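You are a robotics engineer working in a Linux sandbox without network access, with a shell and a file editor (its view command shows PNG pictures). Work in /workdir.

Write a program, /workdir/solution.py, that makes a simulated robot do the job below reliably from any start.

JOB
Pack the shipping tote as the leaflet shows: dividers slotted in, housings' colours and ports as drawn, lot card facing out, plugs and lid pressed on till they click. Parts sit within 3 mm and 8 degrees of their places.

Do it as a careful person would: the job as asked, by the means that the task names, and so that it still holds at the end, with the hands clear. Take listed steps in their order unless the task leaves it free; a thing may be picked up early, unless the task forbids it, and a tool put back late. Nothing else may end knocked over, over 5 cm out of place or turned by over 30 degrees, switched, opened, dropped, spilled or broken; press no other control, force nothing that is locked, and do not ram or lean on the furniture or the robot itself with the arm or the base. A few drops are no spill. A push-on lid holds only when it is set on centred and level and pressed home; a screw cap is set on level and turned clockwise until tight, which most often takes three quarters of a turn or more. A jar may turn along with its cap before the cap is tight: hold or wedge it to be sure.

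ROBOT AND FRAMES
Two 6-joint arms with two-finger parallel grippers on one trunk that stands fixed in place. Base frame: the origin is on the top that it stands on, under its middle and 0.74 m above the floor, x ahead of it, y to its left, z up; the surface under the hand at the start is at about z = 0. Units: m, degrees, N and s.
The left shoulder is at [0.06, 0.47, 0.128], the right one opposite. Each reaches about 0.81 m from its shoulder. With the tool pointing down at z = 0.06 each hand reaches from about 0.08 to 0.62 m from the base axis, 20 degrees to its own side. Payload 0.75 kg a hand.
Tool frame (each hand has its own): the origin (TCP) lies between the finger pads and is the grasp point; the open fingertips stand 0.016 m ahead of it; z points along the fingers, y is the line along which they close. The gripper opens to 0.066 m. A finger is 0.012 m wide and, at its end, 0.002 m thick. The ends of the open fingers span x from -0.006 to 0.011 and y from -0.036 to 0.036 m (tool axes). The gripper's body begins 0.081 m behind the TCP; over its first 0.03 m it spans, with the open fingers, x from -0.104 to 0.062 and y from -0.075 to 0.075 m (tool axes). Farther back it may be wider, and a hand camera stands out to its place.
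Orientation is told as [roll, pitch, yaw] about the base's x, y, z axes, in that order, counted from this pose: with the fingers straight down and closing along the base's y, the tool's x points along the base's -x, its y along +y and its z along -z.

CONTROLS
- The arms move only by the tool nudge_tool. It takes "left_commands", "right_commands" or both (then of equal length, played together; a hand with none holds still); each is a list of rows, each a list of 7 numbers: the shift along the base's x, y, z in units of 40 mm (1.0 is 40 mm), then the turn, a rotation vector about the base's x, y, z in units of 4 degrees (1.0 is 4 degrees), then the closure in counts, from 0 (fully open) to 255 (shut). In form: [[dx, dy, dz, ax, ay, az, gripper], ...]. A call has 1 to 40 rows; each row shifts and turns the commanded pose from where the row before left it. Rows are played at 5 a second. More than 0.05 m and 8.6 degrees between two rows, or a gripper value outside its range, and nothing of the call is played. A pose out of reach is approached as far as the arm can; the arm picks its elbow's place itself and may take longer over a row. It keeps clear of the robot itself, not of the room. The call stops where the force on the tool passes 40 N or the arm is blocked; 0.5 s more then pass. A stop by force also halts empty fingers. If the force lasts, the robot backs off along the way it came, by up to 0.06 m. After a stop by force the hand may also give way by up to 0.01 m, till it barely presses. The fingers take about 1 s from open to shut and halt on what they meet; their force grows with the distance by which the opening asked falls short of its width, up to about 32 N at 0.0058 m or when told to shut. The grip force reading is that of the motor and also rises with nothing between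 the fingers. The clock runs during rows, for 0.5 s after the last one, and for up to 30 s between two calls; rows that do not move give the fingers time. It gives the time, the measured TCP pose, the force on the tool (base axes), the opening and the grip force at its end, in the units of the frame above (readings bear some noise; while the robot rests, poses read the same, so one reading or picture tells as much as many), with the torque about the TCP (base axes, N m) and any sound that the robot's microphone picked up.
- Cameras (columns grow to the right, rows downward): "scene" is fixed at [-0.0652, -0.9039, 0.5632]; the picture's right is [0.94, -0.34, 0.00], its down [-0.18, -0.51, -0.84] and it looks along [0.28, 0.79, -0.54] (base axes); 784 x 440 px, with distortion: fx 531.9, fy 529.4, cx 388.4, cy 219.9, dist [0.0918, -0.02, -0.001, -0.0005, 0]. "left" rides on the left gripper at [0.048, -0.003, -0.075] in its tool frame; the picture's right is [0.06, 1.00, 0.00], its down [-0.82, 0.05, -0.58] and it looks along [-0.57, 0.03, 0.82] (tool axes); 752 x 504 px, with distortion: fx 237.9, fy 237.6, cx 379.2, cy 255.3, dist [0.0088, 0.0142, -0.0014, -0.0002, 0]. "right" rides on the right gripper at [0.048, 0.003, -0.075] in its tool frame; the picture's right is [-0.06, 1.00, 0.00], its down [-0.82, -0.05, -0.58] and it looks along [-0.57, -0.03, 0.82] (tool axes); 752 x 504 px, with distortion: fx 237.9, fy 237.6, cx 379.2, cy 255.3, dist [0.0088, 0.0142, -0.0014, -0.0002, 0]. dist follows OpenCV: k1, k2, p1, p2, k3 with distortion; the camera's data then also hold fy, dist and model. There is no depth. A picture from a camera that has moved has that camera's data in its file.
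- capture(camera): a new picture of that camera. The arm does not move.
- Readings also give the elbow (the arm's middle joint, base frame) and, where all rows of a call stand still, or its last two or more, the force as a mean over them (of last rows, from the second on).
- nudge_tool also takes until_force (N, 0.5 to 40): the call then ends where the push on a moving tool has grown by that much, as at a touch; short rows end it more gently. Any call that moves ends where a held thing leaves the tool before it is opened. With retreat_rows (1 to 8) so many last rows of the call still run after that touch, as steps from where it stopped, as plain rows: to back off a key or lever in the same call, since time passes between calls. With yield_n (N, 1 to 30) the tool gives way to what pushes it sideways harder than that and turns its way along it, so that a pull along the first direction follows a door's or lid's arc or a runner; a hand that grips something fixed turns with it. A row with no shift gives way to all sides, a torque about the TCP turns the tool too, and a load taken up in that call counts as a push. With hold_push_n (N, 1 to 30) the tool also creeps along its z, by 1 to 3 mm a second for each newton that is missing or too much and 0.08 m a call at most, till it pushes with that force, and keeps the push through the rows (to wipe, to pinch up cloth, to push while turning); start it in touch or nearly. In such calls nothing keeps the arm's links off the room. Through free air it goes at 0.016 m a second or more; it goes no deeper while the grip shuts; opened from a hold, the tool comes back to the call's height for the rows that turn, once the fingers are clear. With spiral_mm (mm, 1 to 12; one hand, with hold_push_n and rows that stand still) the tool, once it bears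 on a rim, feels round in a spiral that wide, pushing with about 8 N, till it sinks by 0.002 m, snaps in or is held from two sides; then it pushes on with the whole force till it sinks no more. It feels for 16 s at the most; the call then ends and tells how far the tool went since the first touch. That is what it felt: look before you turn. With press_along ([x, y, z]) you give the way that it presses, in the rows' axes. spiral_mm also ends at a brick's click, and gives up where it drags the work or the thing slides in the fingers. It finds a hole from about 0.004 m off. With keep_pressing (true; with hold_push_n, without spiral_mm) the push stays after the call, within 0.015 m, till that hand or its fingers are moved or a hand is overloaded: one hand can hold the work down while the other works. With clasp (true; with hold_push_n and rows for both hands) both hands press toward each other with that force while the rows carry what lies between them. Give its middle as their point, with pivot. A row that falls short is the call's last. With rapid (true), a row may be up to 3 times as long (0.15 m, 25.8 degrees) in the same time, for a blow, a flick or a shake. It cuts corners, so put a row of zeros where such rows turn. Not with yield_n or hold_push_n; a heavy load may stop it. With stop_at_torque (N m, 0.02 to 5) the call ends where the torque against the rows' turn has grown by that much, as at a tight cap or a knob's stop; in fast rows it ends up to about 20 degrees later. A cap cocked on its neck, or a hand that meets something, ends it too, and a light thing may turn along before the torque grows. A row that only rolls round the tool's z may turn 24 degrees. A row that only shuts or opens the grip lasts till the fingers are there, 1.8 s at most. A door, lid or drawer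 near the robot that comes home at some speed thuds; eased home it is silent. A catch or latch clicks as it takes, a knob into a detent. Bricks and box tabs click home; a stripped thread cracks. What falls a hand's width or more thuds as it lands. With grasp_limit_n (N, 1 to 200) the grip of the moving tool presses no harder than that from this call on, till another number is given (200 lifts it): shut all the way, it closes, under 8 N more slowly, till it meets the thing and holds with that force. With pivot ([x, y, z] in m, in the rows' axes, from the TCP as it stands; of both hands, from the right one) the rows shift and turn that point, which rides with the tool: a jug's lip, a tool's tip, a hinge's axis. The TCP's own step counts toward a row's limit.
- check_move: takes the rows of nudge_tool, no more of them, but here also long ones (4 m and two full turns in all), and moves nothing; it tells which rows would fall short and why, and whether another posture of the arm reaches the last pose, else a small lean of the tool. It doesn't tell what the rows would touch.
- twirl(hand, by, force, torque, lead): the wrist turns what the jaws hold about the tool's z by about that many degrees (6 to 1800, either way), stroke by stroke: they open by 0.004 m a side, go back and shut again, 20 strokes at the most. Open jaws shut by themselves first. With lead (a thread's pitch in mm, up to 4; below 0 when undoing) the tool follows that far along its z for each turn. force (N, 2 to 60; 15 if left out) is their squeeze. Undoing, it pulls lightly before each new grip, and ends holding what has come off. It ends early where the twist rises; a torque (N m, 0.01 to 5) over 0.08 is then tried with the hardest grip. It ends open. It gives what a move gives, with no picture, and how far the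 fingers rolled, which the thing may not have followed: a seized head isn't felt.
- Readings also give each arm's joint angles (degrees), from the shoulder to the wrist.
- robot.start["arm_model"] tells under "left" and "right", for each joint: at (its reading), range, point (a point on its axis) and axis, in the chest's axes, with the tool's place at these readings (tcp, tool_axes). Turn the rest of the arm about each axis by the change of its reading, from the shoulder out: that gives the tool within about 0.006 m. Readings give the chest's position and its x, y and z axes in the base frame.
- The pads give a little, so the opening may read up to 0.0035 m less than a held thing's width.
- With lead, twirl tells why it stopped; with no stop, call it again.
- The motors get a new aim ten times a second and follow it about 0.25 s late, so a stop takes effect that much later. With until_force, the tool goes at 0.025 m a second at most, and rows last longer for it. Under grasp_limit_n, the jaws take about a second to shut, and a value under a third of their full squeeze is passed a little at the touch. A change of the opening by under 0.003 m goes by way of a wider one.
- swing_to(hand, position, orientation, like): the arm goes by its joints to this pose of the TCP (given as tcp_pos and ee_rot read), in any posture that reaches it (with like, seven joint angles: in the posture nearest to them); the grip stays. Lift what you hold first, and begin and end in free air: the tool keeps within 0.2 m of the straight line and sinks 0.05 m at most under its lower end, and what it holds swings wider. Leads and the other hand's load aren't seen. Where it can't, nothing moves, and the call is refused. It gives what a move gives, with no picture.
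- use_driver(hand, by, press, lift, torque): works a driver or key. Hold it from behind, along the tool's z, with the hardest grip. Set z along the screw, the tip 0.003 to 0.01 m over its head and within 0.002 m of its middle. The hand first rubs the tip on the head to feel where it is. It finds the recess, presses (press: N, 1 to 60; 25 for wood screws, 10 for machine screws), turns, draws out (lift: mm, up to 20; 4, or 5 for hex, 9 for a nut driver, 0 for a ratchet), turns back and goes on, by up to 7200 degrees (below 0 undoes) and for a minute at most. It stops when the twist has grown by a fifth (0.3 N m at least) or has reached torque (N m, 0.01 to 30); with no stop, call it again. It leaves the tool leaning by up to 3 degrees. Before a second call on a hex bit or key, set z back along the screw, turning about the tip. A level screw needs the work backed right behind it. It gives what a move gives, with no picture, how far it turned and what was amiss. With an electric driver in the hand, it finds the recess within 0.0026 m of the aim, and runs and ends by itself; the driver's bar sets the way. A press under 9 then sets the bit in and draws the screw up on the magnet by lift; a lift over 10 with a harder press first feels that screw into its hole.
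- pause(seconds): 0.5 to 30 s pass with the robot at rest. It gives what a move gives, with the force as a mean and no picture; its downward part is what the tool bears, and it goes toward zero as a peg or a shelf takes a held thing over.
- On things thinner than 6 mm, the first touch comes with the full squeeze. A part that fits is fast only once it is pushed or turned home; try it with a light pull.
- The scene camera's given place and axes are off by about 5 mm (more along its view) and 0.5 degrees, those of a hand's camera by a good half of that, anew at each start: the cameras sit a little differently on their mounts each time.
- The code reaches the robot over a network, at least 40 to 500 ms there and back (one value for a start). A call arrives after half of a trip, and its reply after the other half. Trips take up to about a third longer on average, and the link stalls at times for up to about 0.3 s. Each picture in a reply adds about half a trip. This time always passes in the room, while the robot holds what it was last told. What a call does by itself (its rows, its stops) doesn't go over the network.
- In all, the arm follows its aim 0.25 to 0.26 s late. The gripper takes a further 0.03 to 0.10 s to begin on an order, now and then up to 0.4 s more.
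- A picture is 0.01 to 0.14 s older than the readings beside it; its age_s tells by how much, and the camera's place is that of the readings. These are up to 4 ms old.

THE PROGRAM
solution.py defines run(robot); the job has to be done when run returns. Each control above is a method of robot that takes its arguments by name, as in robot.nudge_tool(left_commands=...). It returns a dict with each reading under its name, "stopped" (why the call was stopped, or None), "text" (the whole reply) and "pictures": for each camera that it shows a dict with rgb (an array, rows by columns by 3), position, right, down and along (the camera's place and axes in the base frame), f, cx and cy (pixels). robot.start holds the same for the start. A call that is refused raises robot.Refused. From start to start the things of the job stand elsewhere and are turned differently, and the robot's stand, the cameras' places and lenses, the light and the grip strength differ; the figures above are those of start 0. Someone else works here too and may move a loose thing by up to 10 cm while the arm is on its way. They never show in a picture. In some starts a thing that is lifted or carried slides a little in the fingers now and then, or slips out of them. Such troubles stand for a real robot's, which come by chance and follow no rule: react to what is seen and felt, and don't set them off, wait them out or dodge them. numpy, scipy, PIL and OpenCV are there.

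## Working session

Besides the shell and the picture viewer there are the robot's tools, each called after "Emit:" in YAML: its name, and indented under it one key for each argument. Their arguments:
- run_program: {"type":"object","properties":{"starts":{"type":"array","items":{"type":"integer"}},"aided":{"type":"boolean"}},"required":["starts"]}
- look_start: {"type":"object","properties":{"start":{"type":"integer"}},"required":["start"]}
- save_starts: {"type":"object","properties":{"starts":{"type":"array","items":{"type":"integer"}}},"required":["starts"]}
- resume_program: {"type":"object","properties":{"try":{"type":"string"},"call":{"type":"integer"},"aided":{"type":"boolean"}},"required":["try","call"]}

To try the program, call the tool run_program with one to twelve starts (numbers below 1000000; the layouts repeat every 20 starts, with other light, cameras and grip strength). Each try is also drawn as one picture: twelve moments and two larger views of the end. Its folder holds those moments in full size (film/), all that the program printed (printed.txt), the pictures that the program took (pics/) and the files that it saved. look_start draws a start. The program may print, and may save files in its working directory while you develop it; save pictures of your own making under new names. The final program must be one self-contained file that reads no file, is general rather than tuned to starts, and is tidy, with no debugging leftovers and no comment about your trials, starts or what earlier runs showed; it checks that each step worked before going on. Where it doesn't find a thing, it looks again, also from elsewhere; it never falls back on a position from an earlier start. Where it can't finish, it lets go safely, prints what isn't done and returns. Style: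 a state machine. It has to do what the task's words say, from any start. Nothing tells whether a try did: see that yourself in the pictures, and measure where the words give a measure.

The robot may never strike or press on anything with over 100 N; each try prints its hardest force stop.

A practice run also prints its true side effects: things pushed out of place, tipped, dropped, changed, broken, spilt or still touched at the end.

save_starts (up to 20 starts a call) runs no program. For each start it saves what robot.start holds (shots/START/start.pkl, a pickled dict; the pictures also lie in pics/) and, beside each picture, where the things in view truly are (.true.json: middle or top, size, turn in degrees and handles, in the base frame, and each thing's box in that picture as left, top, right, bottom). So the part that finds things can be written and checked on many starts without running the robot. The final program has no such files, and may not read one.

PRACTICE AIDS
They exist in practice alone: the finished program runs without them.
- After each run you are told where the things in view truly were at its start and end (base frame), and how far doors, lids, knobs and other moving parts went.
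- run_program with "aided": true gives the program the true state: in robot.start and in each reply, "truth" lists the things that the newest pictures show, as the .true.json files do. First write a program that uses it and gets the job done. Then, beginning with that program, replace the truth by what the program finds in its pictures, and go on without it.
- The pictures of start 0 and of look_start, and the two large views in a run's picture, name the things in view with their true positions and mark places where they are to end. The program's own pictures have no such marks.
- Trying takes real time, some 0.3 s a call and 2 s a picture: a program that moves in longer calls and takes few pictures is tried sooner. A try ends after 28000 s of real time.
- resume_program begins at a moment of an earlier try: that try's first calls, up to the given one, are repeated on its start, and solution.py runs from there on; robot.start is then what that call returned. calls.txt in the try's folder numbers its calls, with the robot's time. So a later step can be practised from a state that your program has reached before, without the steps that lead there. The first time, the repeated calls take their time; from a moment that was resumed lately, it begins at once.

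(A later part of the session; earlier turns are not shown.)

```bash
cd /workdir; cat runs/045_start89/log.txt; grep -v " tote \|remember" runs/044_start89/log.txt | tail -60 | cut -c1-170
```

```text
  0 Traceback (most recent call last):
  File "solution.py", line 2644, in __init__
    self.scene = Scene(robot)
                 ~~~~~^^^^^^^
  File "solution.py", line 1498, in __init__
    self.arms = [Arm(robot, name, self.calibration) for name in SHOULDERS]
                 ~~~^^^^^^^^^^^^^^^^^^^^^^^^^^^^^^^
  File "solution.py", line 971, in __init__
    picture = robot.start["pictures"][name]
              ~~~~~~~~~~~~~~~~~~~~~~~^^^^^^
KeyError: 'right'

  0 PRINT CRASH KeyError('right')
  0 cpu 0
 54 purp(199,-467,10 y-86) oran(229,-324,10 y-100) oran(428,-232,9 y-96) plug(467,-144,12 y125) plug(484,-97,12 y135) lot (221,250,24 y127) purp(518,-432,9 y124) purp(547
 56    measure left 0.87 84 [ 0.5  0.6  0.2 -0.  -0.3 -0.1] 
 58    measure left 0.90 90 [-0.1  0.2  0.   0.1 -0.3 -0. ] 
 62    grip 13.6
 65    held left 0.98 45 [ 0.6  0.1  0.3  0.4 -1.  -0. ] 
 80 EXAMINE [99.9  1.   8.7] plug(101,2,7 y64 FALLEN)
 80 NOTE skew plug(101,2,7 y64 FALLEN) True
 83    measure right 0.85 39 [ 0.6 -0.8 -0.3 -1.   1.3 -0. ] 
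 85    measure right 0.94 62 [ 2.2 -0.4  0.3  0.7  2.9 -0.2] 
 89    grip 13.3
 92    held right 0.57 28 [ 0.8  0.1  0.5 -0.2 -4.2 -1.5] 
 96 NOTE laid plug(108,-173,6 y140 FALLEN)
102 EXAMINE [ 108.6 -173.3    6.9] plug(107,-173,7 y-46 FALLEN)
105    measure left 0.88 86 [ 0.4  0.8  0.8  0.  -0.4 -0.2] 
107    measure left 0.80 81 [ 1.1  0.3 -0.6  0.1 -0.1 -0. ] 
112    grip 13.6
115    held left 0.88 38 [ 0.8  0.4  0.8  0.2 -0.4 -0.1] 
127 EXAMINE [101.5   2.9   8.3] plug(102,4,7 y-30 FALLEN)
127 NOTE skew plug(102,4,7 y-30 FALLEN) True
130    measure right 0.89 41 [ 1.5 -1.2 -0.5 -1.7  1.  -0. ] 
132    measure right 0.97 63 [ 2.7 -0.1  0.4  1.2  2.2 -0.3] 
137    grip 12.4
140    held right 0.62 33 [-0.7  0.6  0.6  0.6  1.5  0.4] 
145 NOTE laid plug(129,-10,6 y147 FALLEN)
152 EXAMINE [129.2 -10.6   6.9] plug(124,-6,7 y132 FALLEN)
154    measure left 0.93 88 [-0.4  1.   0.2  0.  -0.3 -0. ] 
156    measure left 0.89 87 [ 0.3  0.1  0.3  0.1 -0.3 -0. ] 
159    grip 13.6
162    held left 0.93 37 [ 0.9 -0.   1.5 -0.  -0.7  0. ] 
175 EXAMINE [89.2 31.1  8.2] plug(90,31,7 y-29 FALLEN)
175 NOTE skew plug(90,31,7 y-29 FALLEN) True
177    measure left 0.96 64 [ 0.1  0.2 -1.4 -1.2 -4.4 -0. ] 
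179    measure left 0.91 81 [ 1.2  0.3  0.2 -0.2 -1.1  0.1] 
183    grip 11.8
186    held left 0.55 32 [ 1.5 -1.7  2.4  1.   5.5  2.2] 
190 NOTE laid plug(57,191,12 y-38 FALLEN)
196 EXAMINE [ 57.9 191.7  12.8] plug(55,192,7 y169 FALLEN)
198    measure left 0.94 91 [ 0.   1.1  0.2  0.  -0.3 -0. ] 
200    measure left 0.91 89 [-0.1  0.3  0.4  0.1 -0.2 -0. ] 
205    grip 13.6
208    held left 1.00 43 [ 0.6  0.   0.6  0.1 -1.2 -0. ] 
223 EXAMINE [89.7 30.9  8.3] plug(89,31,7 y-26 FALLEN)
223 NOTE skew plug(89,31,7 y-26 FALLEN) True
225    measure left 0.94 63 [-0.4 -0.2 -0.7 -3.2 -2.3 -0.1] 
227    measure left 0.92 85 [ 0.1 -0.1 -0.6 -0.2  0.1 -0.1] 
230    grip 13.3
233    held left 0.62 40 [ 3.9 -4.5  8.5  1.8 13.5  5.2] 
233 PRINT x: the plug has turned in the fingers
236 NOTE carry SET_DOWN l 0.1
238    TEXT ['stopped in row 13 (left hand): the held thing left the tool; the commanded pose is now the measured one']
238 PRINT x: the plug slipped out of the fingers
239    grip 0.0
247 EXAMINE [109.2 102.   59.6] plug(189,121,7 y139 FALLEN)
247 NOTE laid plug(89,30,6 y-22 FALLEN)
257 EXAMINE [89.5 30.6  6.9] False
257 cpu 68
```

```bash
cd /workdir && python3 - <<'E'
from ed import *
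sub('/workdir/dev/x8.py',"""    p=G['p']=Packer(robot)
""","""    if robot.start['time_s']>100:
        a,b=(robot.capture(camera=c) for c in('left','right'));robot.start=dict(b,pictures={**a['pictures'],**b['pictures']})
    p=G['p']=Packer(robot)
""","Packer.PATIENCE=8","Packer.PATIENCE=4")
E
python3 build.py dev/wrap.py dev/x4.py dev/x8.py
```

```text
(no output)
```

Emit:
resume_program:
  try: "043_start89"
  call: 472
  aided: true

```text
start 89: the program ran to its end; ended at 681 s after 2 calls; force stops 0; side effects: none; picture: runs/046_start89/film.png
truly, at the start (base frame, m): shipping tote middle [0.277, 0.057, 0.025], turned -95.0 degrees; long divider middle [0.3, 0.314, 0.021], turned -52.0 degrees; short divider middle [0.273, 0.293, 0.021], turned -52.0 degrees; short divider middle [0.247, 0.272, 0.021], turned -52.0 degrees; lot card middle [0.22, 0.251, 0.025], turned -52.0 degrees; valve housing middle [0.201, -0.465, 0.011], turned -86.0 degrees; valve housing middle [0.517, -0.428, 0.011], turned 124.0 degrees; valve housing middle [0.547, -0.309, 0.011], turned -61.0 degrees; valve housing middle [0.332, -0.121, 0.011], turned -172.0 degrees; valve housing middle [0.428, -0.229, 0.011], turned -97.0 degrees; valve housing middle [0.23, -0.322, 0.011], turned -101.0 degrees; port plug middle [0.3, -0.476, 0.011], turned -120.0 degrees; port plug middle [0.467, -0.142, 0.011], turned 48.0 degrees; port plug middle [0.252, -0.247, 0.011], turned -74.0 degrees; port plug middle [0.617, -0.27, 0.011], turned -146.0 degrees; port plug middle [0.484, -0.094, 0.011], turned -105.0 degrees
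truly, at the end (base frame, m): shipping tote middle [0.276, 0.052, 0.025], turned -95.0 degrees; long divider middle [0.285, 0.051, 0.025], turned -95.0 degrees; short divider middle [0.281, 0.014, 0.025], turned -5.0 degrees; short divider middle [0.289, 0.09, 0.025], turned -5.0 degrees; lot card middle [0.219, 0.251, 0.025], turned -52.0 degrees; valve housing middle [0.324, 0.125, 0.015], turned -95.0 degrees; valve housing middle [0.31, -0.028, 0.015], turned -95.0 degrees; valve housing middle [0.317, 0.048, 0.015], turned -95.0 degrees; valve housing middle [0.259, 0.13, 0.015], turned -95.0 degrees; valve housing middle [0.252, 0.054, 0.015], turned -95.0 degrees; valve housing middle [0.246, -0.022, 0.015], turned -95.0 degrees; port plug middle [0.247, -0.009, 0.031], turned -32.0 degrees; port plug middle [0.253, 0.067, 0.03], turned 63.0 degrees; port plug middle [0.318, 0.061, 0.03], turned -66.0 degrees; port plug middle [0.644, -0.222, 0.01], turned -166.0 degrees; port plug middle [0.26, 0.142, 0.031], turned -67.0 degrees
CRASH
```

```bash
cd /workdir && cat runs/046_start89/log.txt; python3 - <<'E'
import sys;sys.path.insert(0,'dev')
from rp import recs
for m,k,r in recs('046_start89'): print(m,list(r))
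for m,k,r in recs('044_start89')[:3]: print(m,list(r))
E
```

```text
  2 Traceback (most recent call last):
  File "solution.py", line 1498, in __init__
    self.arms = [Arm(robot, name, self.calibration) for name in SHOULDERS]
                 ~~~^^^^^^^^^^^^^^^^^^^^^^^^^^^^^^^
  File "solution.py", line 968, in __init__
    self._read(robot.start)
    ~~~~~~~~~~^^^^^^^^^^^^^
  File "solution.py", line 977, in _read
    angles = Rotation.from_euler("xyz", reply[f"{self.name}_ee_rot"], degrees=True)
                                        ~~~~~^^^^^^^^^^^^^^^^^^^^^^^
KeyError: 'left_ee_rot'

  2 PRINT CRASH KeyError('left_ee_rot')
  2 cpu 0
start ['stopped', 'text', 'time_s', 'left_tcp_pos', 'left_ee_rot', 'left_wrist_force', 'left_wrist_torque', 'left_width', 'left_grip_force', 'left_joint angles', 'left_elbow', 'right_tcp_pos', 'right_ee_rot', 'right_wrist_force', 'right_wrist_torque', 'right_width', 'right_grip_force', 'right_joint angles', 'right_elbow', 'chest position', 'chest axes', 'taken', 'truth', 'pictures', 'arm_model']
capture ['stopped', 'text', 'taken', 'truth', 'pictures']
capture ['stopped', 'text', 'taken', 'truth', 'pictures']
start ['stopped', 'text', 'time_s', 'left_tcp_pos', 'left_ee_rot', 'left_wrist_force', 'left_wrist_torque', 'left_width', 'left_grip_force', 'left_joint angles', 'left_elbow', 'right_tcp_pos', 'right_ee_rot', 'right_wrist_force', 'right_wrist_torque', 'right_width', 'right_grip_force', 'right_joint angles', 'right_elbow', 'chest position', 'chest axes', 'truth', 'pictures', 'arm_model']
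nudge_tool ['stopped', 'text', 'time_s', 'left_tcp_pos', 'left_ee_rot', 'left_wrist_force', 'left_wrist_torque', 'left_width', 'left_grip_force', 'left_joint angles', 'left_elbow', 'right_tcp_pos', 'right_ee_rot', 'right_wrist_force', 'right_wrist_torque', 'right_width', 'right_grip_force', 'right_joint angles', 'right_elbow', "right joints allow a turn about the tool's z of", 'chest position', 'chest axes', 'truth', 'pictures']
nudge_tool ['stopped', 'text', 'time_s', 'left_tcp_pos', 'left_ee_rot', 'left_wrist_force', 'left_wrist_torque', 'left_width', 'left_grip_force', 'left_joint angles', 'left_elbow', 'right_tcp_pos', 'right_ee_rot', 'right_wrist_force', 'right_wrist_torque', 'right_width', 'right_grip_force', 'right_joint angles', 'right_elbow', "right joints allow a turn about the tool's z of", 'chest position', 'chest axes', 'truth', 'pictures']
```

```bash
cd /workdir && sed -i 's/robot.start=dict(b,/robot.start=dict(robot.start,/' dev/x8.py && python3 build.py dev/wrap.py dev/x4.py dev/x8.py
```

```text
(no output)
```

Emit:
resume_program:
  try: "043_start89"
  call: 472
  aided: true

```text
start 89: the program ran to its end; ended at 941 s after 156 calls; force stops 0; side effects: none; picture: runs/047_start89/film.png
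truly, at the start (base frame, m): shipping tote middle [0.277, 0.057, 0.025], turned -95.0 degrees; long divider middle [0.3, 0.314, 0.021], turned -52.0 degrees; short divider middle [0.273, 0.293, 0.021], turned -52.0 degrees; short divider middle [0.247, 0.272, 0.021], turned -52.0 degrees; lot card middle [0.22, 0.251, 0.025], turned -52.0 degrees; valve housing middle [0.201, -0.465, 0.011], turned -86.0 degrees; valve housing middle [0.517, -0.428, 0.011], turned 124.0 degrees; valve housing middle [0.547, -0.309, 0.011], turned -61.0 degrees; valve housing middle [0.332, -0.121, 0.011], turned -172.0 degrees; valve housing middle [0.428, -0.229, 0.011], turned -97.0 degrees; valve housing middle [0.23, -0.322, 0.011], turned -101.0 degrees; port plug middle [0.3, -0.476, 0.011], turned -120.0 degrees; port plug middle [0.467, -0.142, 0.011], turned 48.0 degrees; port plug middle [0.252, -0.247, 0.011], turned -74.0 degrees; port plug middle [0.617, -0.27, 0.011], turned -146.0 degrees; port plug middle [0.484, -0.094, 0.011], turned -105.0 degrees
truly, at the end (base frame, m): shipping tote middle [0.276, 0.052, 0.025], turned -95.0 degrees; long divider middle [0.285, 0.051, 0.025], turned -95.0 degrees; short divider middle [0.281, 0.014, 0.025], turned -5.0 degrees; short divider middle [0.289, 0.09, 0.025], turned -5.0 degrees; lot card middle [0.219, 0.251, 0.025], turned -52.0 degrees; valve housing middle [0.324, 0.125, 0.015], turned -95.0 degrees; valve housing middle [0.31, -0.028, 0.015], turned -95.0 degrees; valve housing middle [0.317, 0.048, 0.015], turned -95.0 degrees; valve housing middle [0.259, 0.13, 0.015], turned -95.0 degrees; valve housing middle [0.252, 0.054, 0.015], turned -95.0 degrees; valve housing middle [0.246, -0.022, 0.015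], turned -95.0 degrees; port plug middle [0.247, -0.009, 0.031], turned -32.0 degrees; port plug middle [0.253, 0.067, 0.03], turned 63.0 degrees; port plug middle [0.318, 0.061, 0.03], turned -66.0 degrees; port plug middle [0.647, -0.222, 0.01], turned -167.0 degrees; port plug middle [0.26, 0.142, 0.031], turned -67.0 degrees
The plug is not in its place.
Not done: plug, lot card, lid
```

```bash
cd /workdir && python3 build.py && python3 dev/lint.py; diff solution_040.py solution.py; ./ev 047_start89; python3 - <<'E'
import sys;sys.path.insert(0,'dev')
from rp import recs
last={}
for n,(m,k,r) in enumerate(recs('047_start89')):
    for t in r.get('truth',[]):
        if 'leaflet' in t['name'] or ('port plug'==t['name'] and t['centre'][0]>.6):
            v=(t['centre'],t['yaw'])
            if last.get(t['name'])!=v: print(n,t['name'],v);last[t['name']]=v
E
```

```text
unused local effort self
unused local take self
unused def prepare
unused def choose
unused def review
unused def carry
unused def check
unused def inspect
unused def recover
undefined ['refusal', 'trouble']
blank runs 0 trailing 0 lines 2871
413c413,414
<             Grip(shift(z=10.5 * MM) @ turn_x(90 * DEG), 21 * MM, -MM)]
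---
>             Grip(shift(z=10.5 * MM) @ turn_x(90 * DEG), 21 * MM, -MM),
>             Grip(shift(z=14 * MM) @ turn_x(20 * DEG), 18 * MM, 4 * MM, 20)]
458a460,463
> 
> # The stand's face is taken to be so thick that it cannot pass between the points of a hand.
> STAND = [obstacle("stand's face", Block((0, 25), (-210, 210), (-20, 300))),
>          obstacle("stand's strut", Block((25, 170), (-115, 115), (0, 200)))]
1527c1532,1533
<             things += [self.leaflet, Thing(WALL, shift(self.leaflet.pose[0, 3]))]
---
>             things += [Thing(piece, self.leaflet.pose) for piece in STAND]
>             things += [Thing(WALL, shift(self.leaflet.pose[0, 3]))]
1847c1853,1854
<         if body_room < 6 * MM or finger_room < -0.4 * MM or foot_room < 0:
---
>         if (body_room < 6 * MM or finger_room < -0.4 * MM or foot_room < 0
>                 or room_for_fingers(raised(pose, HOVER), width, near) < 3 * MM):
== 047_start89
p!59 p!59 p!62 p!62 p!65 p!68 p!71 p!74 [74 The plug is not in its place.] EX89- BAD89 EX92- EX96- EX102- EX108- EX116- EX118- | 142 plugR c24.7 l54 RELAY F: [152 set_down: there is no way for the right hand] [152 leave: there is no way for the right hand] [156 Not done: plug, lot card, lid]
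0 port plug ([0.644, -0.222, 0.01], -166.0)
43 shipping tote leaflet ([0.627, -0.026, 0.133], -88.0)
151 port plug ([0.644, -0.222, 0.011], -166.0)
152 port plug ([0.646, -0.222, 0.062], -166.0)
153 port plug ([0.649, -0.222, 0.01], -167.0)
154 port plug ([0.647, -0.222, 0.01], -167.0)
```

```bash
cd /workdir && ./lg 047_start89 89 156 | grep -v " tote " | cut -c1-110 | tail -40; cat > dev/n5.py <<'E'
import sys,io;sys.path.insert(0,'/workdir/dev')
from rp import *
run='047_start89';m=loadrun(run,new=len(sys.argv)>1);L=recs(run);m.G['r']=type('R',(),dict(n=0,t=0))();m.G['f']=sys.stdout
S=snaps(run);print([s[0] for s in S])
p=m.G['p']=m._Un(io.BytesIO(S[3][1])).load();print(p.choose());leg=p.leg;arm=leg.arm;pl=p.planner;sc=p.scene
for a in sc.arms: a._read(L[152][2])
sc.forget(p.part);arm.held=m.Load(m.PLUG,m.inverse(leg.grasp),width=.013);arm.asked_opening=0
goal=arm.posture(m.raised(leg.target@leg.grasp,m.HOVER));print('allows',arm.allows(goal),arm.q/m.DEG,goal/m.DEG,leg.target[:3,3]*1e3)
f=pl.room
def room(a,q,s):
    r=f(a,q,s);print('room',len(q),np.round(r*1e3)[:12],'min %.1f at %d'%(r.min()*1e3,r.argmin()));return r
pl.room=room
print(pl.route(arm,goal) is not None)
E
python3 dev/n5.py
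```

```text
 89 EXAMINE [286.2 50.1 0. ] False
 89 CHECK False 6
 92 EXAMINE [ 617. -270. 60.] False
 94 remember plug(645,-228,8 y-170 FALLEN) 
 96 EXAMINE [ 645.2 -228.6 8.2] False
100 remember plug(645,-228,8 y-82 FALLEN) 
102 EXAMINE [ 645.2 -228.5 8.1] False
106 remember plug(644,-228,8 y-164 FALLEN) 
108 EXAMINE [ 644.2 -228.1 8.2] False
116 EXAMINE [ 644.2 -228.1 8.2] False
118 EXAMINE [ 617. -270. 62.5] False
131 remember lid(519,341,6 y115) 
133 remember lid(534,348,9 y115) 
133 remember lot (221,250,25 y128) unsure
135 remember lid(533,347,8 y116) 
137 remember plug(650,-221,7 y-102 FALLEN) unsure
139 remember lid(536,347,8 y115) 
139 remember lot (221,250,25 y128) unsure
142 remember plug(648,-225,7 y97 FALLEN) 
142 CHOOSE t=905 plug(648,-225,7 y97 FALLEN) [-89. 33.] right cost 24.7 lean 54 RELAY 
144 measure right 0.92 68 [ 2.9 2.4 -0.3 1.7 2.6 0.2] 
146 measure right 0.93 77 [ 0.4 -0.2 0.2 -0.2 0.2 -0.2] 
151 grip 12.1
152 PRINT set_down: there is no way for the right hand
152 PRINT leave: there is no way for the right hand
156 PRINT Not done: plug, lot card, lid
156 cpu 18
[92, 96, 102, 108]Traceback (most recent call last):
  File "/tmp/sol_047_start89.py", line 1050, in _play
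    reply = self.robot.nudge_tool(**commands, **options)
            ^^^^^^^^^^^^^^^^^^^^^
AttributeError: 'R' object has no attribute 'nudge_tool'

During handling of the above exception, another exception occurred:

Traceback (most recent call last):
  File "/workdir/dev/n5.py", line 5, in <module>
    p=m.G['p']=m._Un(io.BytesIO(S[3][1])).load();print(p.choose());leg=p.leg;arm=leg.arm;pl=p.planner;sc=p.scene
                                                       ~~~~~~~~^^
  File "/tmp/sol_047_start89.py", line 2896, in g
    r=f(s,*a,**k)
  File "/tmp/sol_047_start89.py", line 2896, in g
    r=f(s,*a,**k)
  File "/tmp/sol_047_start89.py", line 2693, in choose
    if not self.surveyor.search(shape):
           ~~~~~~~~~~~~~~~~~~~~^^^^^^^
  File "/tmp/sol_047_start89.py", line 2183, in search
    self._visit(shape, look, islice(self._new_leads(shape), most))
    ~~~~~~~~~~~^^^^^^^^^^^^^^^^^^^^^^^^^^^^^^^^^^^^^^^^^^^^^^^^^^^
  File "/tmp/sol_047_start89.py", line 2202, in _visit
    look(spot)
    ~~~~^^^^^^
  File "/tmp/sol_047_start89.py", line 2174, in look
    self.look_at(spot, **angles)
    ~~~~~~~~~~~~^^^^^^^^^^^^^^^^
  File "/tmp/sol_047_start89.py", line 2104, in look_at
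    for arm, view in islice(self.views_of(spot, **angles), 1):
                     ~~~~~~^^^^^^^^^^^^^^^^^^^^^^^^^^^^^^^^^^
  File "/tmp/sol_047_start89.py", line 2068, in views_of
    if self.planner.view_from(arm, poses):
       ~~~~~~~~~~~~~~~~~~~~~~^^^^^^^^^^^^
  File "/tmp/sol_047_start89.py", line 1835, in view_from
    return any(arm.allows(arm.posture(pose))
  File "/tmp/sol_047_start89.py", line 1837, in <genexpr>
    and self.travel(arm, pose, alone) for pose in poses)
        ~~~~~~~~~~~^^^^^^^^^^^^^^^^^^
  File "/tmp/sol_047_start89.py", line 1830, in travel
    return self.go(arm, goal)
           ~~~~~~~^^^^^^^^^^^
  File "/tmp/sol_047_start89.py", line 1805, in go
    arm.follow(route)
    ~~~~~~~~~~^^^^^^^
  File "/tmp/sol_047_start89.py", line 1084, in follow
    stopped = self._play(aims + aims[-1:])
  File "/tmp/sol_047_start89.py", line 2896, in g
    r=f(s,*a,**k)
  File "/tmp/sol_047_start89.py", line 1051, in _play
    except self.robot.Refused as refusal:
           ^^^^^^^^^^^^^^^^^^
AttributeError: 'R' object has no attribute 'Refused'
```

```bash
cd /workdir && python3 - <<'E'
from ed import *
sub('/workdir/dev/n5.py',"print(p.choose());leg=p.leg;","p.scene.loose=[t for t in p.scene.loose if t.shape is not m.PLUG]+[m.Thing(m.PLUG,m.PLUG.resting(m.standing(.648,-.225,97*m.DEG+np.pi),m.PLUG.rests[1]))];print(p.choose());leg=p.leg;")
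E
python3 dev/n5.py
```

```text
[92, 96, 102, 108]
  0 CHOOSE t=0 plug(648,-225,7 y96 FALLEN) [-89.  33.] right cost 24.4 lean 54 RELAY 
State.PICK
allows True [  7.8  63.1  28.7  49.6  83.9 -96.7] [  53.3   19.1  113.5   39.9   87.  -152.6] [  97.6 -171.5    7.8]
room 2 [15. 55.] min 14.9 at 0
room 21 [ 15.  -6. -12. -12. -11. -12. -10.  11.  32.  49.  49.  23.] min -12.3 at 3
room 27 [ 15.  12.   7.   5.   3.   3. -12.  -9.  -7.   3.  26.  50.] min -12.3 at 6
room 48 [15. 12. 11.  2.  2.  6. 11. 18. 27. 38. 51. 65.] min 1.6 at 4
room 47 [ 15.   3. -11. -12. -12.  -8.  -6.  12.  31.  47.  64.  81.] min -12.5 at 3
room 64 [15. 12. 11.  2.  2.  6. 11. 18. 27. 38. 51. 65.] min 1.6 at 4
room 68 [15. 12.  7.  5.  3.  3. -5. -7. -2.  5. 13. 25.] min -6.6 at 7
False
```

```bash
cd /workdir && grep -n "\.route(" src/*.py; python3 - <<'E'
from ed import *
sub('80','''    def route(self, arm, goal):
        """Postures by which an arm gets to another without a touch; None if there are none."""
        solids = self._surroundings(arm)
        drawn_in = [np.r_[q[0], self.home(arm)[1:5], q[5]] for q in (arm.q, goal)]
        high = [arm.nearest(raised(self.scene.calibration.tool(arm.name, q), 0.05), 10 * DEG)
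                for q in (arm.q, goal)]
''','''    def route(self, arm, goal, first=()):
        """Postures, after any first ones, that lead to a goal without a touch; None if none do."""
        solids, start = self._surroundings(arm), [arm.q, *first]
        drawn_in = [np.r_[q[0], self.home(arm)[1:5], q[5]] for q in (start[-1], goal)]
        high = [arm.nearest(raised(self.scene.calibration.tool(arm.name, q), 0.05), 10 * DEG)
                for q in (start[-1], goal)]
''','way = [arm.q, *via, goal]','way = [*start, *via, goal]',
'''        """Takes an arm to a posture by a free route; tells if there is one."""
''','''        """Takes an arm to a posture, if need be backing out first; tells if there is a route."""
''',
'''        route = self.route(arm, goal)
''','''        route = (self.route(arm, goal)
                 or self.route(arm, goal, [arm.nearest(arm.tool @ shift(z=-0.08))]))
''')
sub('/workdir/dev/x8.py','Packer.PATIENCE=4','Packer.PATIENCE=12')
E
python3 build.py dev/wrap.py dev/x4.py dev/x8.py; echo "print(pl.route(arm,goal,[arm.nearest(arm.tool@m.shift(z=-.08))]) is not None)" >> dev/n5.py; python3 dev/n5.py new | tail -6
```

```text
src/80_planner.py:148:        route = self.route(arm, goal)
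False
room 2 [15. 55.] min 14.9 at 0
room 26 [15. 15. 15. 17. 17. 20. -4. -8. -2. -5. -6. 11.] min -8.3 at 7
room 33 [15. 15. 15. 17. 17. 18. 21. 23. 27. 27. 17. 10.] min 9.6 at 11
room 53 [15. 15. 15. 17. 17. 22. 27. 34. 41. 49. 57. 66.] min 14.9 at 0
True
```

Emit:
resume_program:
  try: "043_start89"
  call: 472
  aided: true

```text
start 89: the program ran to its end; ended at 2126 s after 904 calls; force stops 0; side effects: none; picture: runs/048_start89/film.png
truly, at the start (base frame, m): shipping tote middle [0.277, 0.057, 0.025], turned -95.0 degrees; long divider middle [0.3, 0.314, 0.021], turned -52.0 degrees; short divider middle [0.273, 0.293, 0.021], turned -52.0 degrees; short divider middle [0.247, 0.272, 0.021], turned -52.0 degrees; lot card middle [0.22, 0.251, 0.025], turned -52.0 degrees; valve housing middle [0.201, -0.465, 0.011], turned -86.0 degrees; valve housing middle [0.517, -0.428, 0.011], turned 124.0 degrees; valve housing middle [0.547, -0.309, 0.011], turned -61.0 degrees; valve housing middle [0.332, -0.121, 0.011], turned -172.0 degrees; valve housing middle [0.428, -0.229, 0.011], turned -97.0 degrees; valve housing middle [0.23, -0.322, 0.011], turned -101.0 degrees; port plug middle [0.3, -0.476, 0.011], turned -120.0 degrees; port plug middle [0.467, -0.142, 0.011], turned 48.0 degrees; port plug middle [0.252, -0.247, 0.011], turned -74.0 degrees; port plug middle [0.617, -0.27, 0.011], turned -146.0 degrees; port plug middle [0.484, -0.094, 0.011], turned -105.0 degrees
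truly, at the end (base frame, m): shipping tote middle [0.276, 0.052, 0.025], turned -95.0 degrees; long divider middle [0.285, 0.051, 0.025], turned -95.0 degrees; short divider middle [0.281, 0.014, 0.025], turned -5.0 degrees; short divider middle [0.289, 0.09, 0.025], turned -5.0 degrees; lot card middle [0.219, 0.251, 0.025], turned -52.0 degrees; valve housing middle [0.324, 0.125, 0.015], turned -95.0 degrees; valve housing middle [0.31, -0.028, 0.015], turned -95.0 degrees; valve housing middle [0.317, 0.048, 0.015], turned -95.0 degrees; valve housing middle [0.259, 0.13, 0.015], turned -95.0 degrees; valve housing middle [0.252, 0.054, 0.015], turned -95.0 degrees; valve housing middle [0.246, -0.022, 0.015], turned -95.0 degrees; port plug middle [0.247, -0.009, 0.031], turned -32.0 degrees; port plug middle [0.253, 0.067, 0.03], turned 63.0 degrees; port plug middle [0.318, 0.061, 0.03], turned -66.0 degrees; port plug middle [0.644, -0.222, 0.01], turned -166.0 degrees; port plug middle [0.26, 0.142, 0.031], turned -67.0 degrees
The plug is not in its place.
Not done: plug, lot card, lid
```

```bash
cd /workdir && python3 build.py && grep "plug(\|EXAMINE\|CHOOSE\|NOTE\|PRINT\|measure" runs/048_start89/log.txt | sed 's/  */ /g; s/remember //; s/ FALLEN//; s/EXAMINE/EX/' | cut -c1-70 | head -70 | tr '\n' ';'; echo; grep -c . runs/048_start89/log.txt; grep "remember plug" runs/048_start89/log.txt | sed 's/  */ /g; s/remember plug//; s/ FALLEN//' | tr '\n' ';'; grep -n -A16 "def patch_near" src/30*; python3 - <<'E'
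import sys;sys.path.insert(0,'dev')
from rp import snaps
print([s[0] for s in snaps('048_start89')])
E
```

```text
 80 PRINT The plug is not in its place.; 95 EX [286.2 50.1 0. ] False; 98 EX [ 617. -270. 60.] False;106 EX [ 617. -270. 62.5] False;108 EX [ 642.9 -230.4 15. ] False;134 plug(647,-225,7 y97) ;136 EX [ 647.3 -225.7 7.1] False;144 EX [ 647.3 -225.7 7.1] False;146 EX [ 617. -270. 62.5] False;170 plug(647,-225,7 y97) ;172 EX [ 647.3 -225.6 7.1] False;180 EX [ 647.3 -225.6 7.1] False;182 EX [ 617. -270. 62.5] False;201 plug(651,-223,7 y96) unsure;212 EX [ 651.2 -223.7 7.8] False;215 EX [ 617. -270. 62.5] False;229 EX [ 159.2 -645. 15. ] False;253 plug(647,-224,7 y100) ;255 EX [ 648. -224.9 7.2] False;263 EX [ 648. -224.9 7.2] False;265 EX [ 617. -270. 62.5] False;295 EX [ 648. -224.9 7.2] False;297 EX [ 617. -270. 62.5] False;311 EX [ 159.2 -645. 15. ] False;335 plug(647,-225,7 y95) ;337 EX [ 647.8 -225.3 7.1] False;367 EX [ 647.8 -225.3 7.1] False;369 EX [ 617. -270. 62.5] False;399 EX [ 647.8 -225.3 7.1] False;401 EX [ 617. -270. 62.5] False;415 EX [ 159.2 -645. 15. ] False;439 plug(647,-225,7 y97) ;441 EX [ 647.9 -225.6 7.3] False;449 EX [ 647.9 -225.6 7.3] False;452 EX [ 617. -270. 62.5] False;482 EX [ 647.9 -225.6 7.3] False;484 EX [ 617. -270. 62.5] False;498 EX [ 159.2 -645. 15. ] False;522 plug(647,-225,7 y96) ;524 EX [ 647.6 -225.7 7.1] False;532 EX [ 647.6 -225.7 7.1] False;534 EX [ 617. -270. 62.5] False;558 plug(648,-225,7 y96) ;560 EX [ 648.4 -225.7 7.2] False;568 EX [ 648.4 -225.7 7.2] False;571 EX [ 617. -270. 62.5] False;595 plug(648,-225,7 y98) ;597 EX [ 648. -225.9 7.2] False;605 EX [ 648. -225.9 7.2] False;608 EX [ 617. -270. 62.5] False;632 plug(648,-225,7 y98) ;634 EX [ 648.2 -225.8 7.1] False;664 EX [ 648.2 -225.8 7.1] False;666 EX [ 617.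 -270. 62.5] False;696 EX [ 648.2 -225.8 7.1] False;698 EX [ 617. -270. 62.5] False;712 EX [ 159.2 -645. 15. ] False;736 plug(647,-226,7 y95) ;738 EX [ 647.7 -226.1 7.2] False;746 EX [ 647.7 -226.1 7.2] False;748 EX [ 617. -270. 62.5] False;778 EX [ 647.7 -226.1 7.2] False;780 EX [ 617. -270. 62.5] False;794 EX [ 159.2 -645. 15. ] False;818 plug(647,-225,7 y94) ;820 EX [ 647.9 -225.6 7.1] False;828 EX [ 647.9 -225.6 7.1] False;831 EX [ 617. -270. 62.5] False;850 plug(653,-223,9 y-172) unsure;861 EX [ 653.5 -223. 9.5] False;
625
134 (647,-225,7 y97) ;170 (647,-225,7 y97) ;201 (651,-223,7 y96) unsure;253 (647,-224,7 y100) ;335 (647,-225,7 y95) ;439 (647,-225,7 y97) ;522 (647,-225,7 y96) ;558 (648,-225,7 y96) ;595 (648,-225,7 y98) ;632 (648,-225,7 y98) ;736 (647,-226,7 y95) ;818 (647,-225,7 y94) ;850 (653,-223,9 y-172) unsure;901 (647,-224,6 y99) ;178:    def patch_near(self, colour, spot, radius):
179-        """The boldest patch of a colour near a spot, with the pieces that a cover cuts off it."""
180-        def boldness(pixels):
181-            return (self._at(self.image, pixels)[:, 0] ** 3).sum()
182-
183-        def joined(one, other):
184-            between = np.linspace(one.mean(0), other.mean(0), 40)
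185-            return one is other or (self._at(self.classes, between) & colour > 0).mean() > 0.8
186-
187-        pieces = sorted(self.blobs(colour, 40, opened=3, closed=3), key=boldness, reverse=True)
188-        for main in pieces:
189-            if length(self.locate(main[::5], 0.025)[:, :2] - spot[:2]).min() < radius:
190-                return np.vstack([piece for piece in pieces if joined(main, piece)
191-                                  and boldness(piece) > 0.1 * boldness(main)])
192-        return None
193-
194-    def footprint(self, pixels, height):
[98, 136, 172, 255, 358, 441, 524, 560, 597, 655, 738, 820, 903]
```

```bash
cd /workdir && cat > dev/n6.py <<'E'
import sys,io,time;sys.path.insert(0,'/workdir/dev')
from rp import *
for run,k in (('048_start89',1),('047_start89',3)):
    m=loadrun(run,new=True);m.G['r']=type('R',(),dict(n=0,t=0))();m.G['f']=sys.stdout
    p=m.G['p']=m._Un(io.BytesIO(snaps(run)[k][1])).load();sc=p.scene;print(run,sc.leaflet.pose[:3,3]*1e3,m.heading(sc.leaflet.pose)/m.DEG)
    part=m.Thing(m.PLUG,m.PLUG.resting(m.standing(.6475,-.2256,277*m.DEG),m.PLUG.rests[1]));sc.loose=[t for t in sc.loose if t.shape is not m.PLUG]+[part]
    for a in (10,15,20,25,30,35):
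        g=m.Grip(m.shift(z=.014)@m.turn_x(a*m.DEG),.018,.004)
        P=p.planner.picks(m.Thing(m.replace(m.PLUG,grips=[g],twins=36),part.pose),5)
        print(a,len(P),*['%.1f %s'%(l.cost,(l.source@l.grasp)[:3,2]) for l in P[:3]])
E
time python3 dev/n6.py
```

```text
048_start89 [530.5 -32.1   4.8] 2.0399138974806674
10 0
15 0
20 0
25 0
30 0
35 0
047_start89 [533.6 -30.    5.2] 2.2746332665040905
10 0
15 0
20 0
25 0
30 0
35 0
real	0m2.454s
user	0m2.278s
sys	0m0.126s
```

```bash
cd /workdir && python3 build.py && rm -rf src_049 && cp -r src src_049 && md5sum solution.py && python3 -m py_compile solution.py && awk 'length>100' solution.py | wc -l && grep -c "open(\|pickle\|truth\|imread" solution.py; diff solution_040.py solution.py | grep -c '^[<>]'
```

```text
6ff2d20e32f8165b135334f5cf0752b0  solution.py
0
0
30
```

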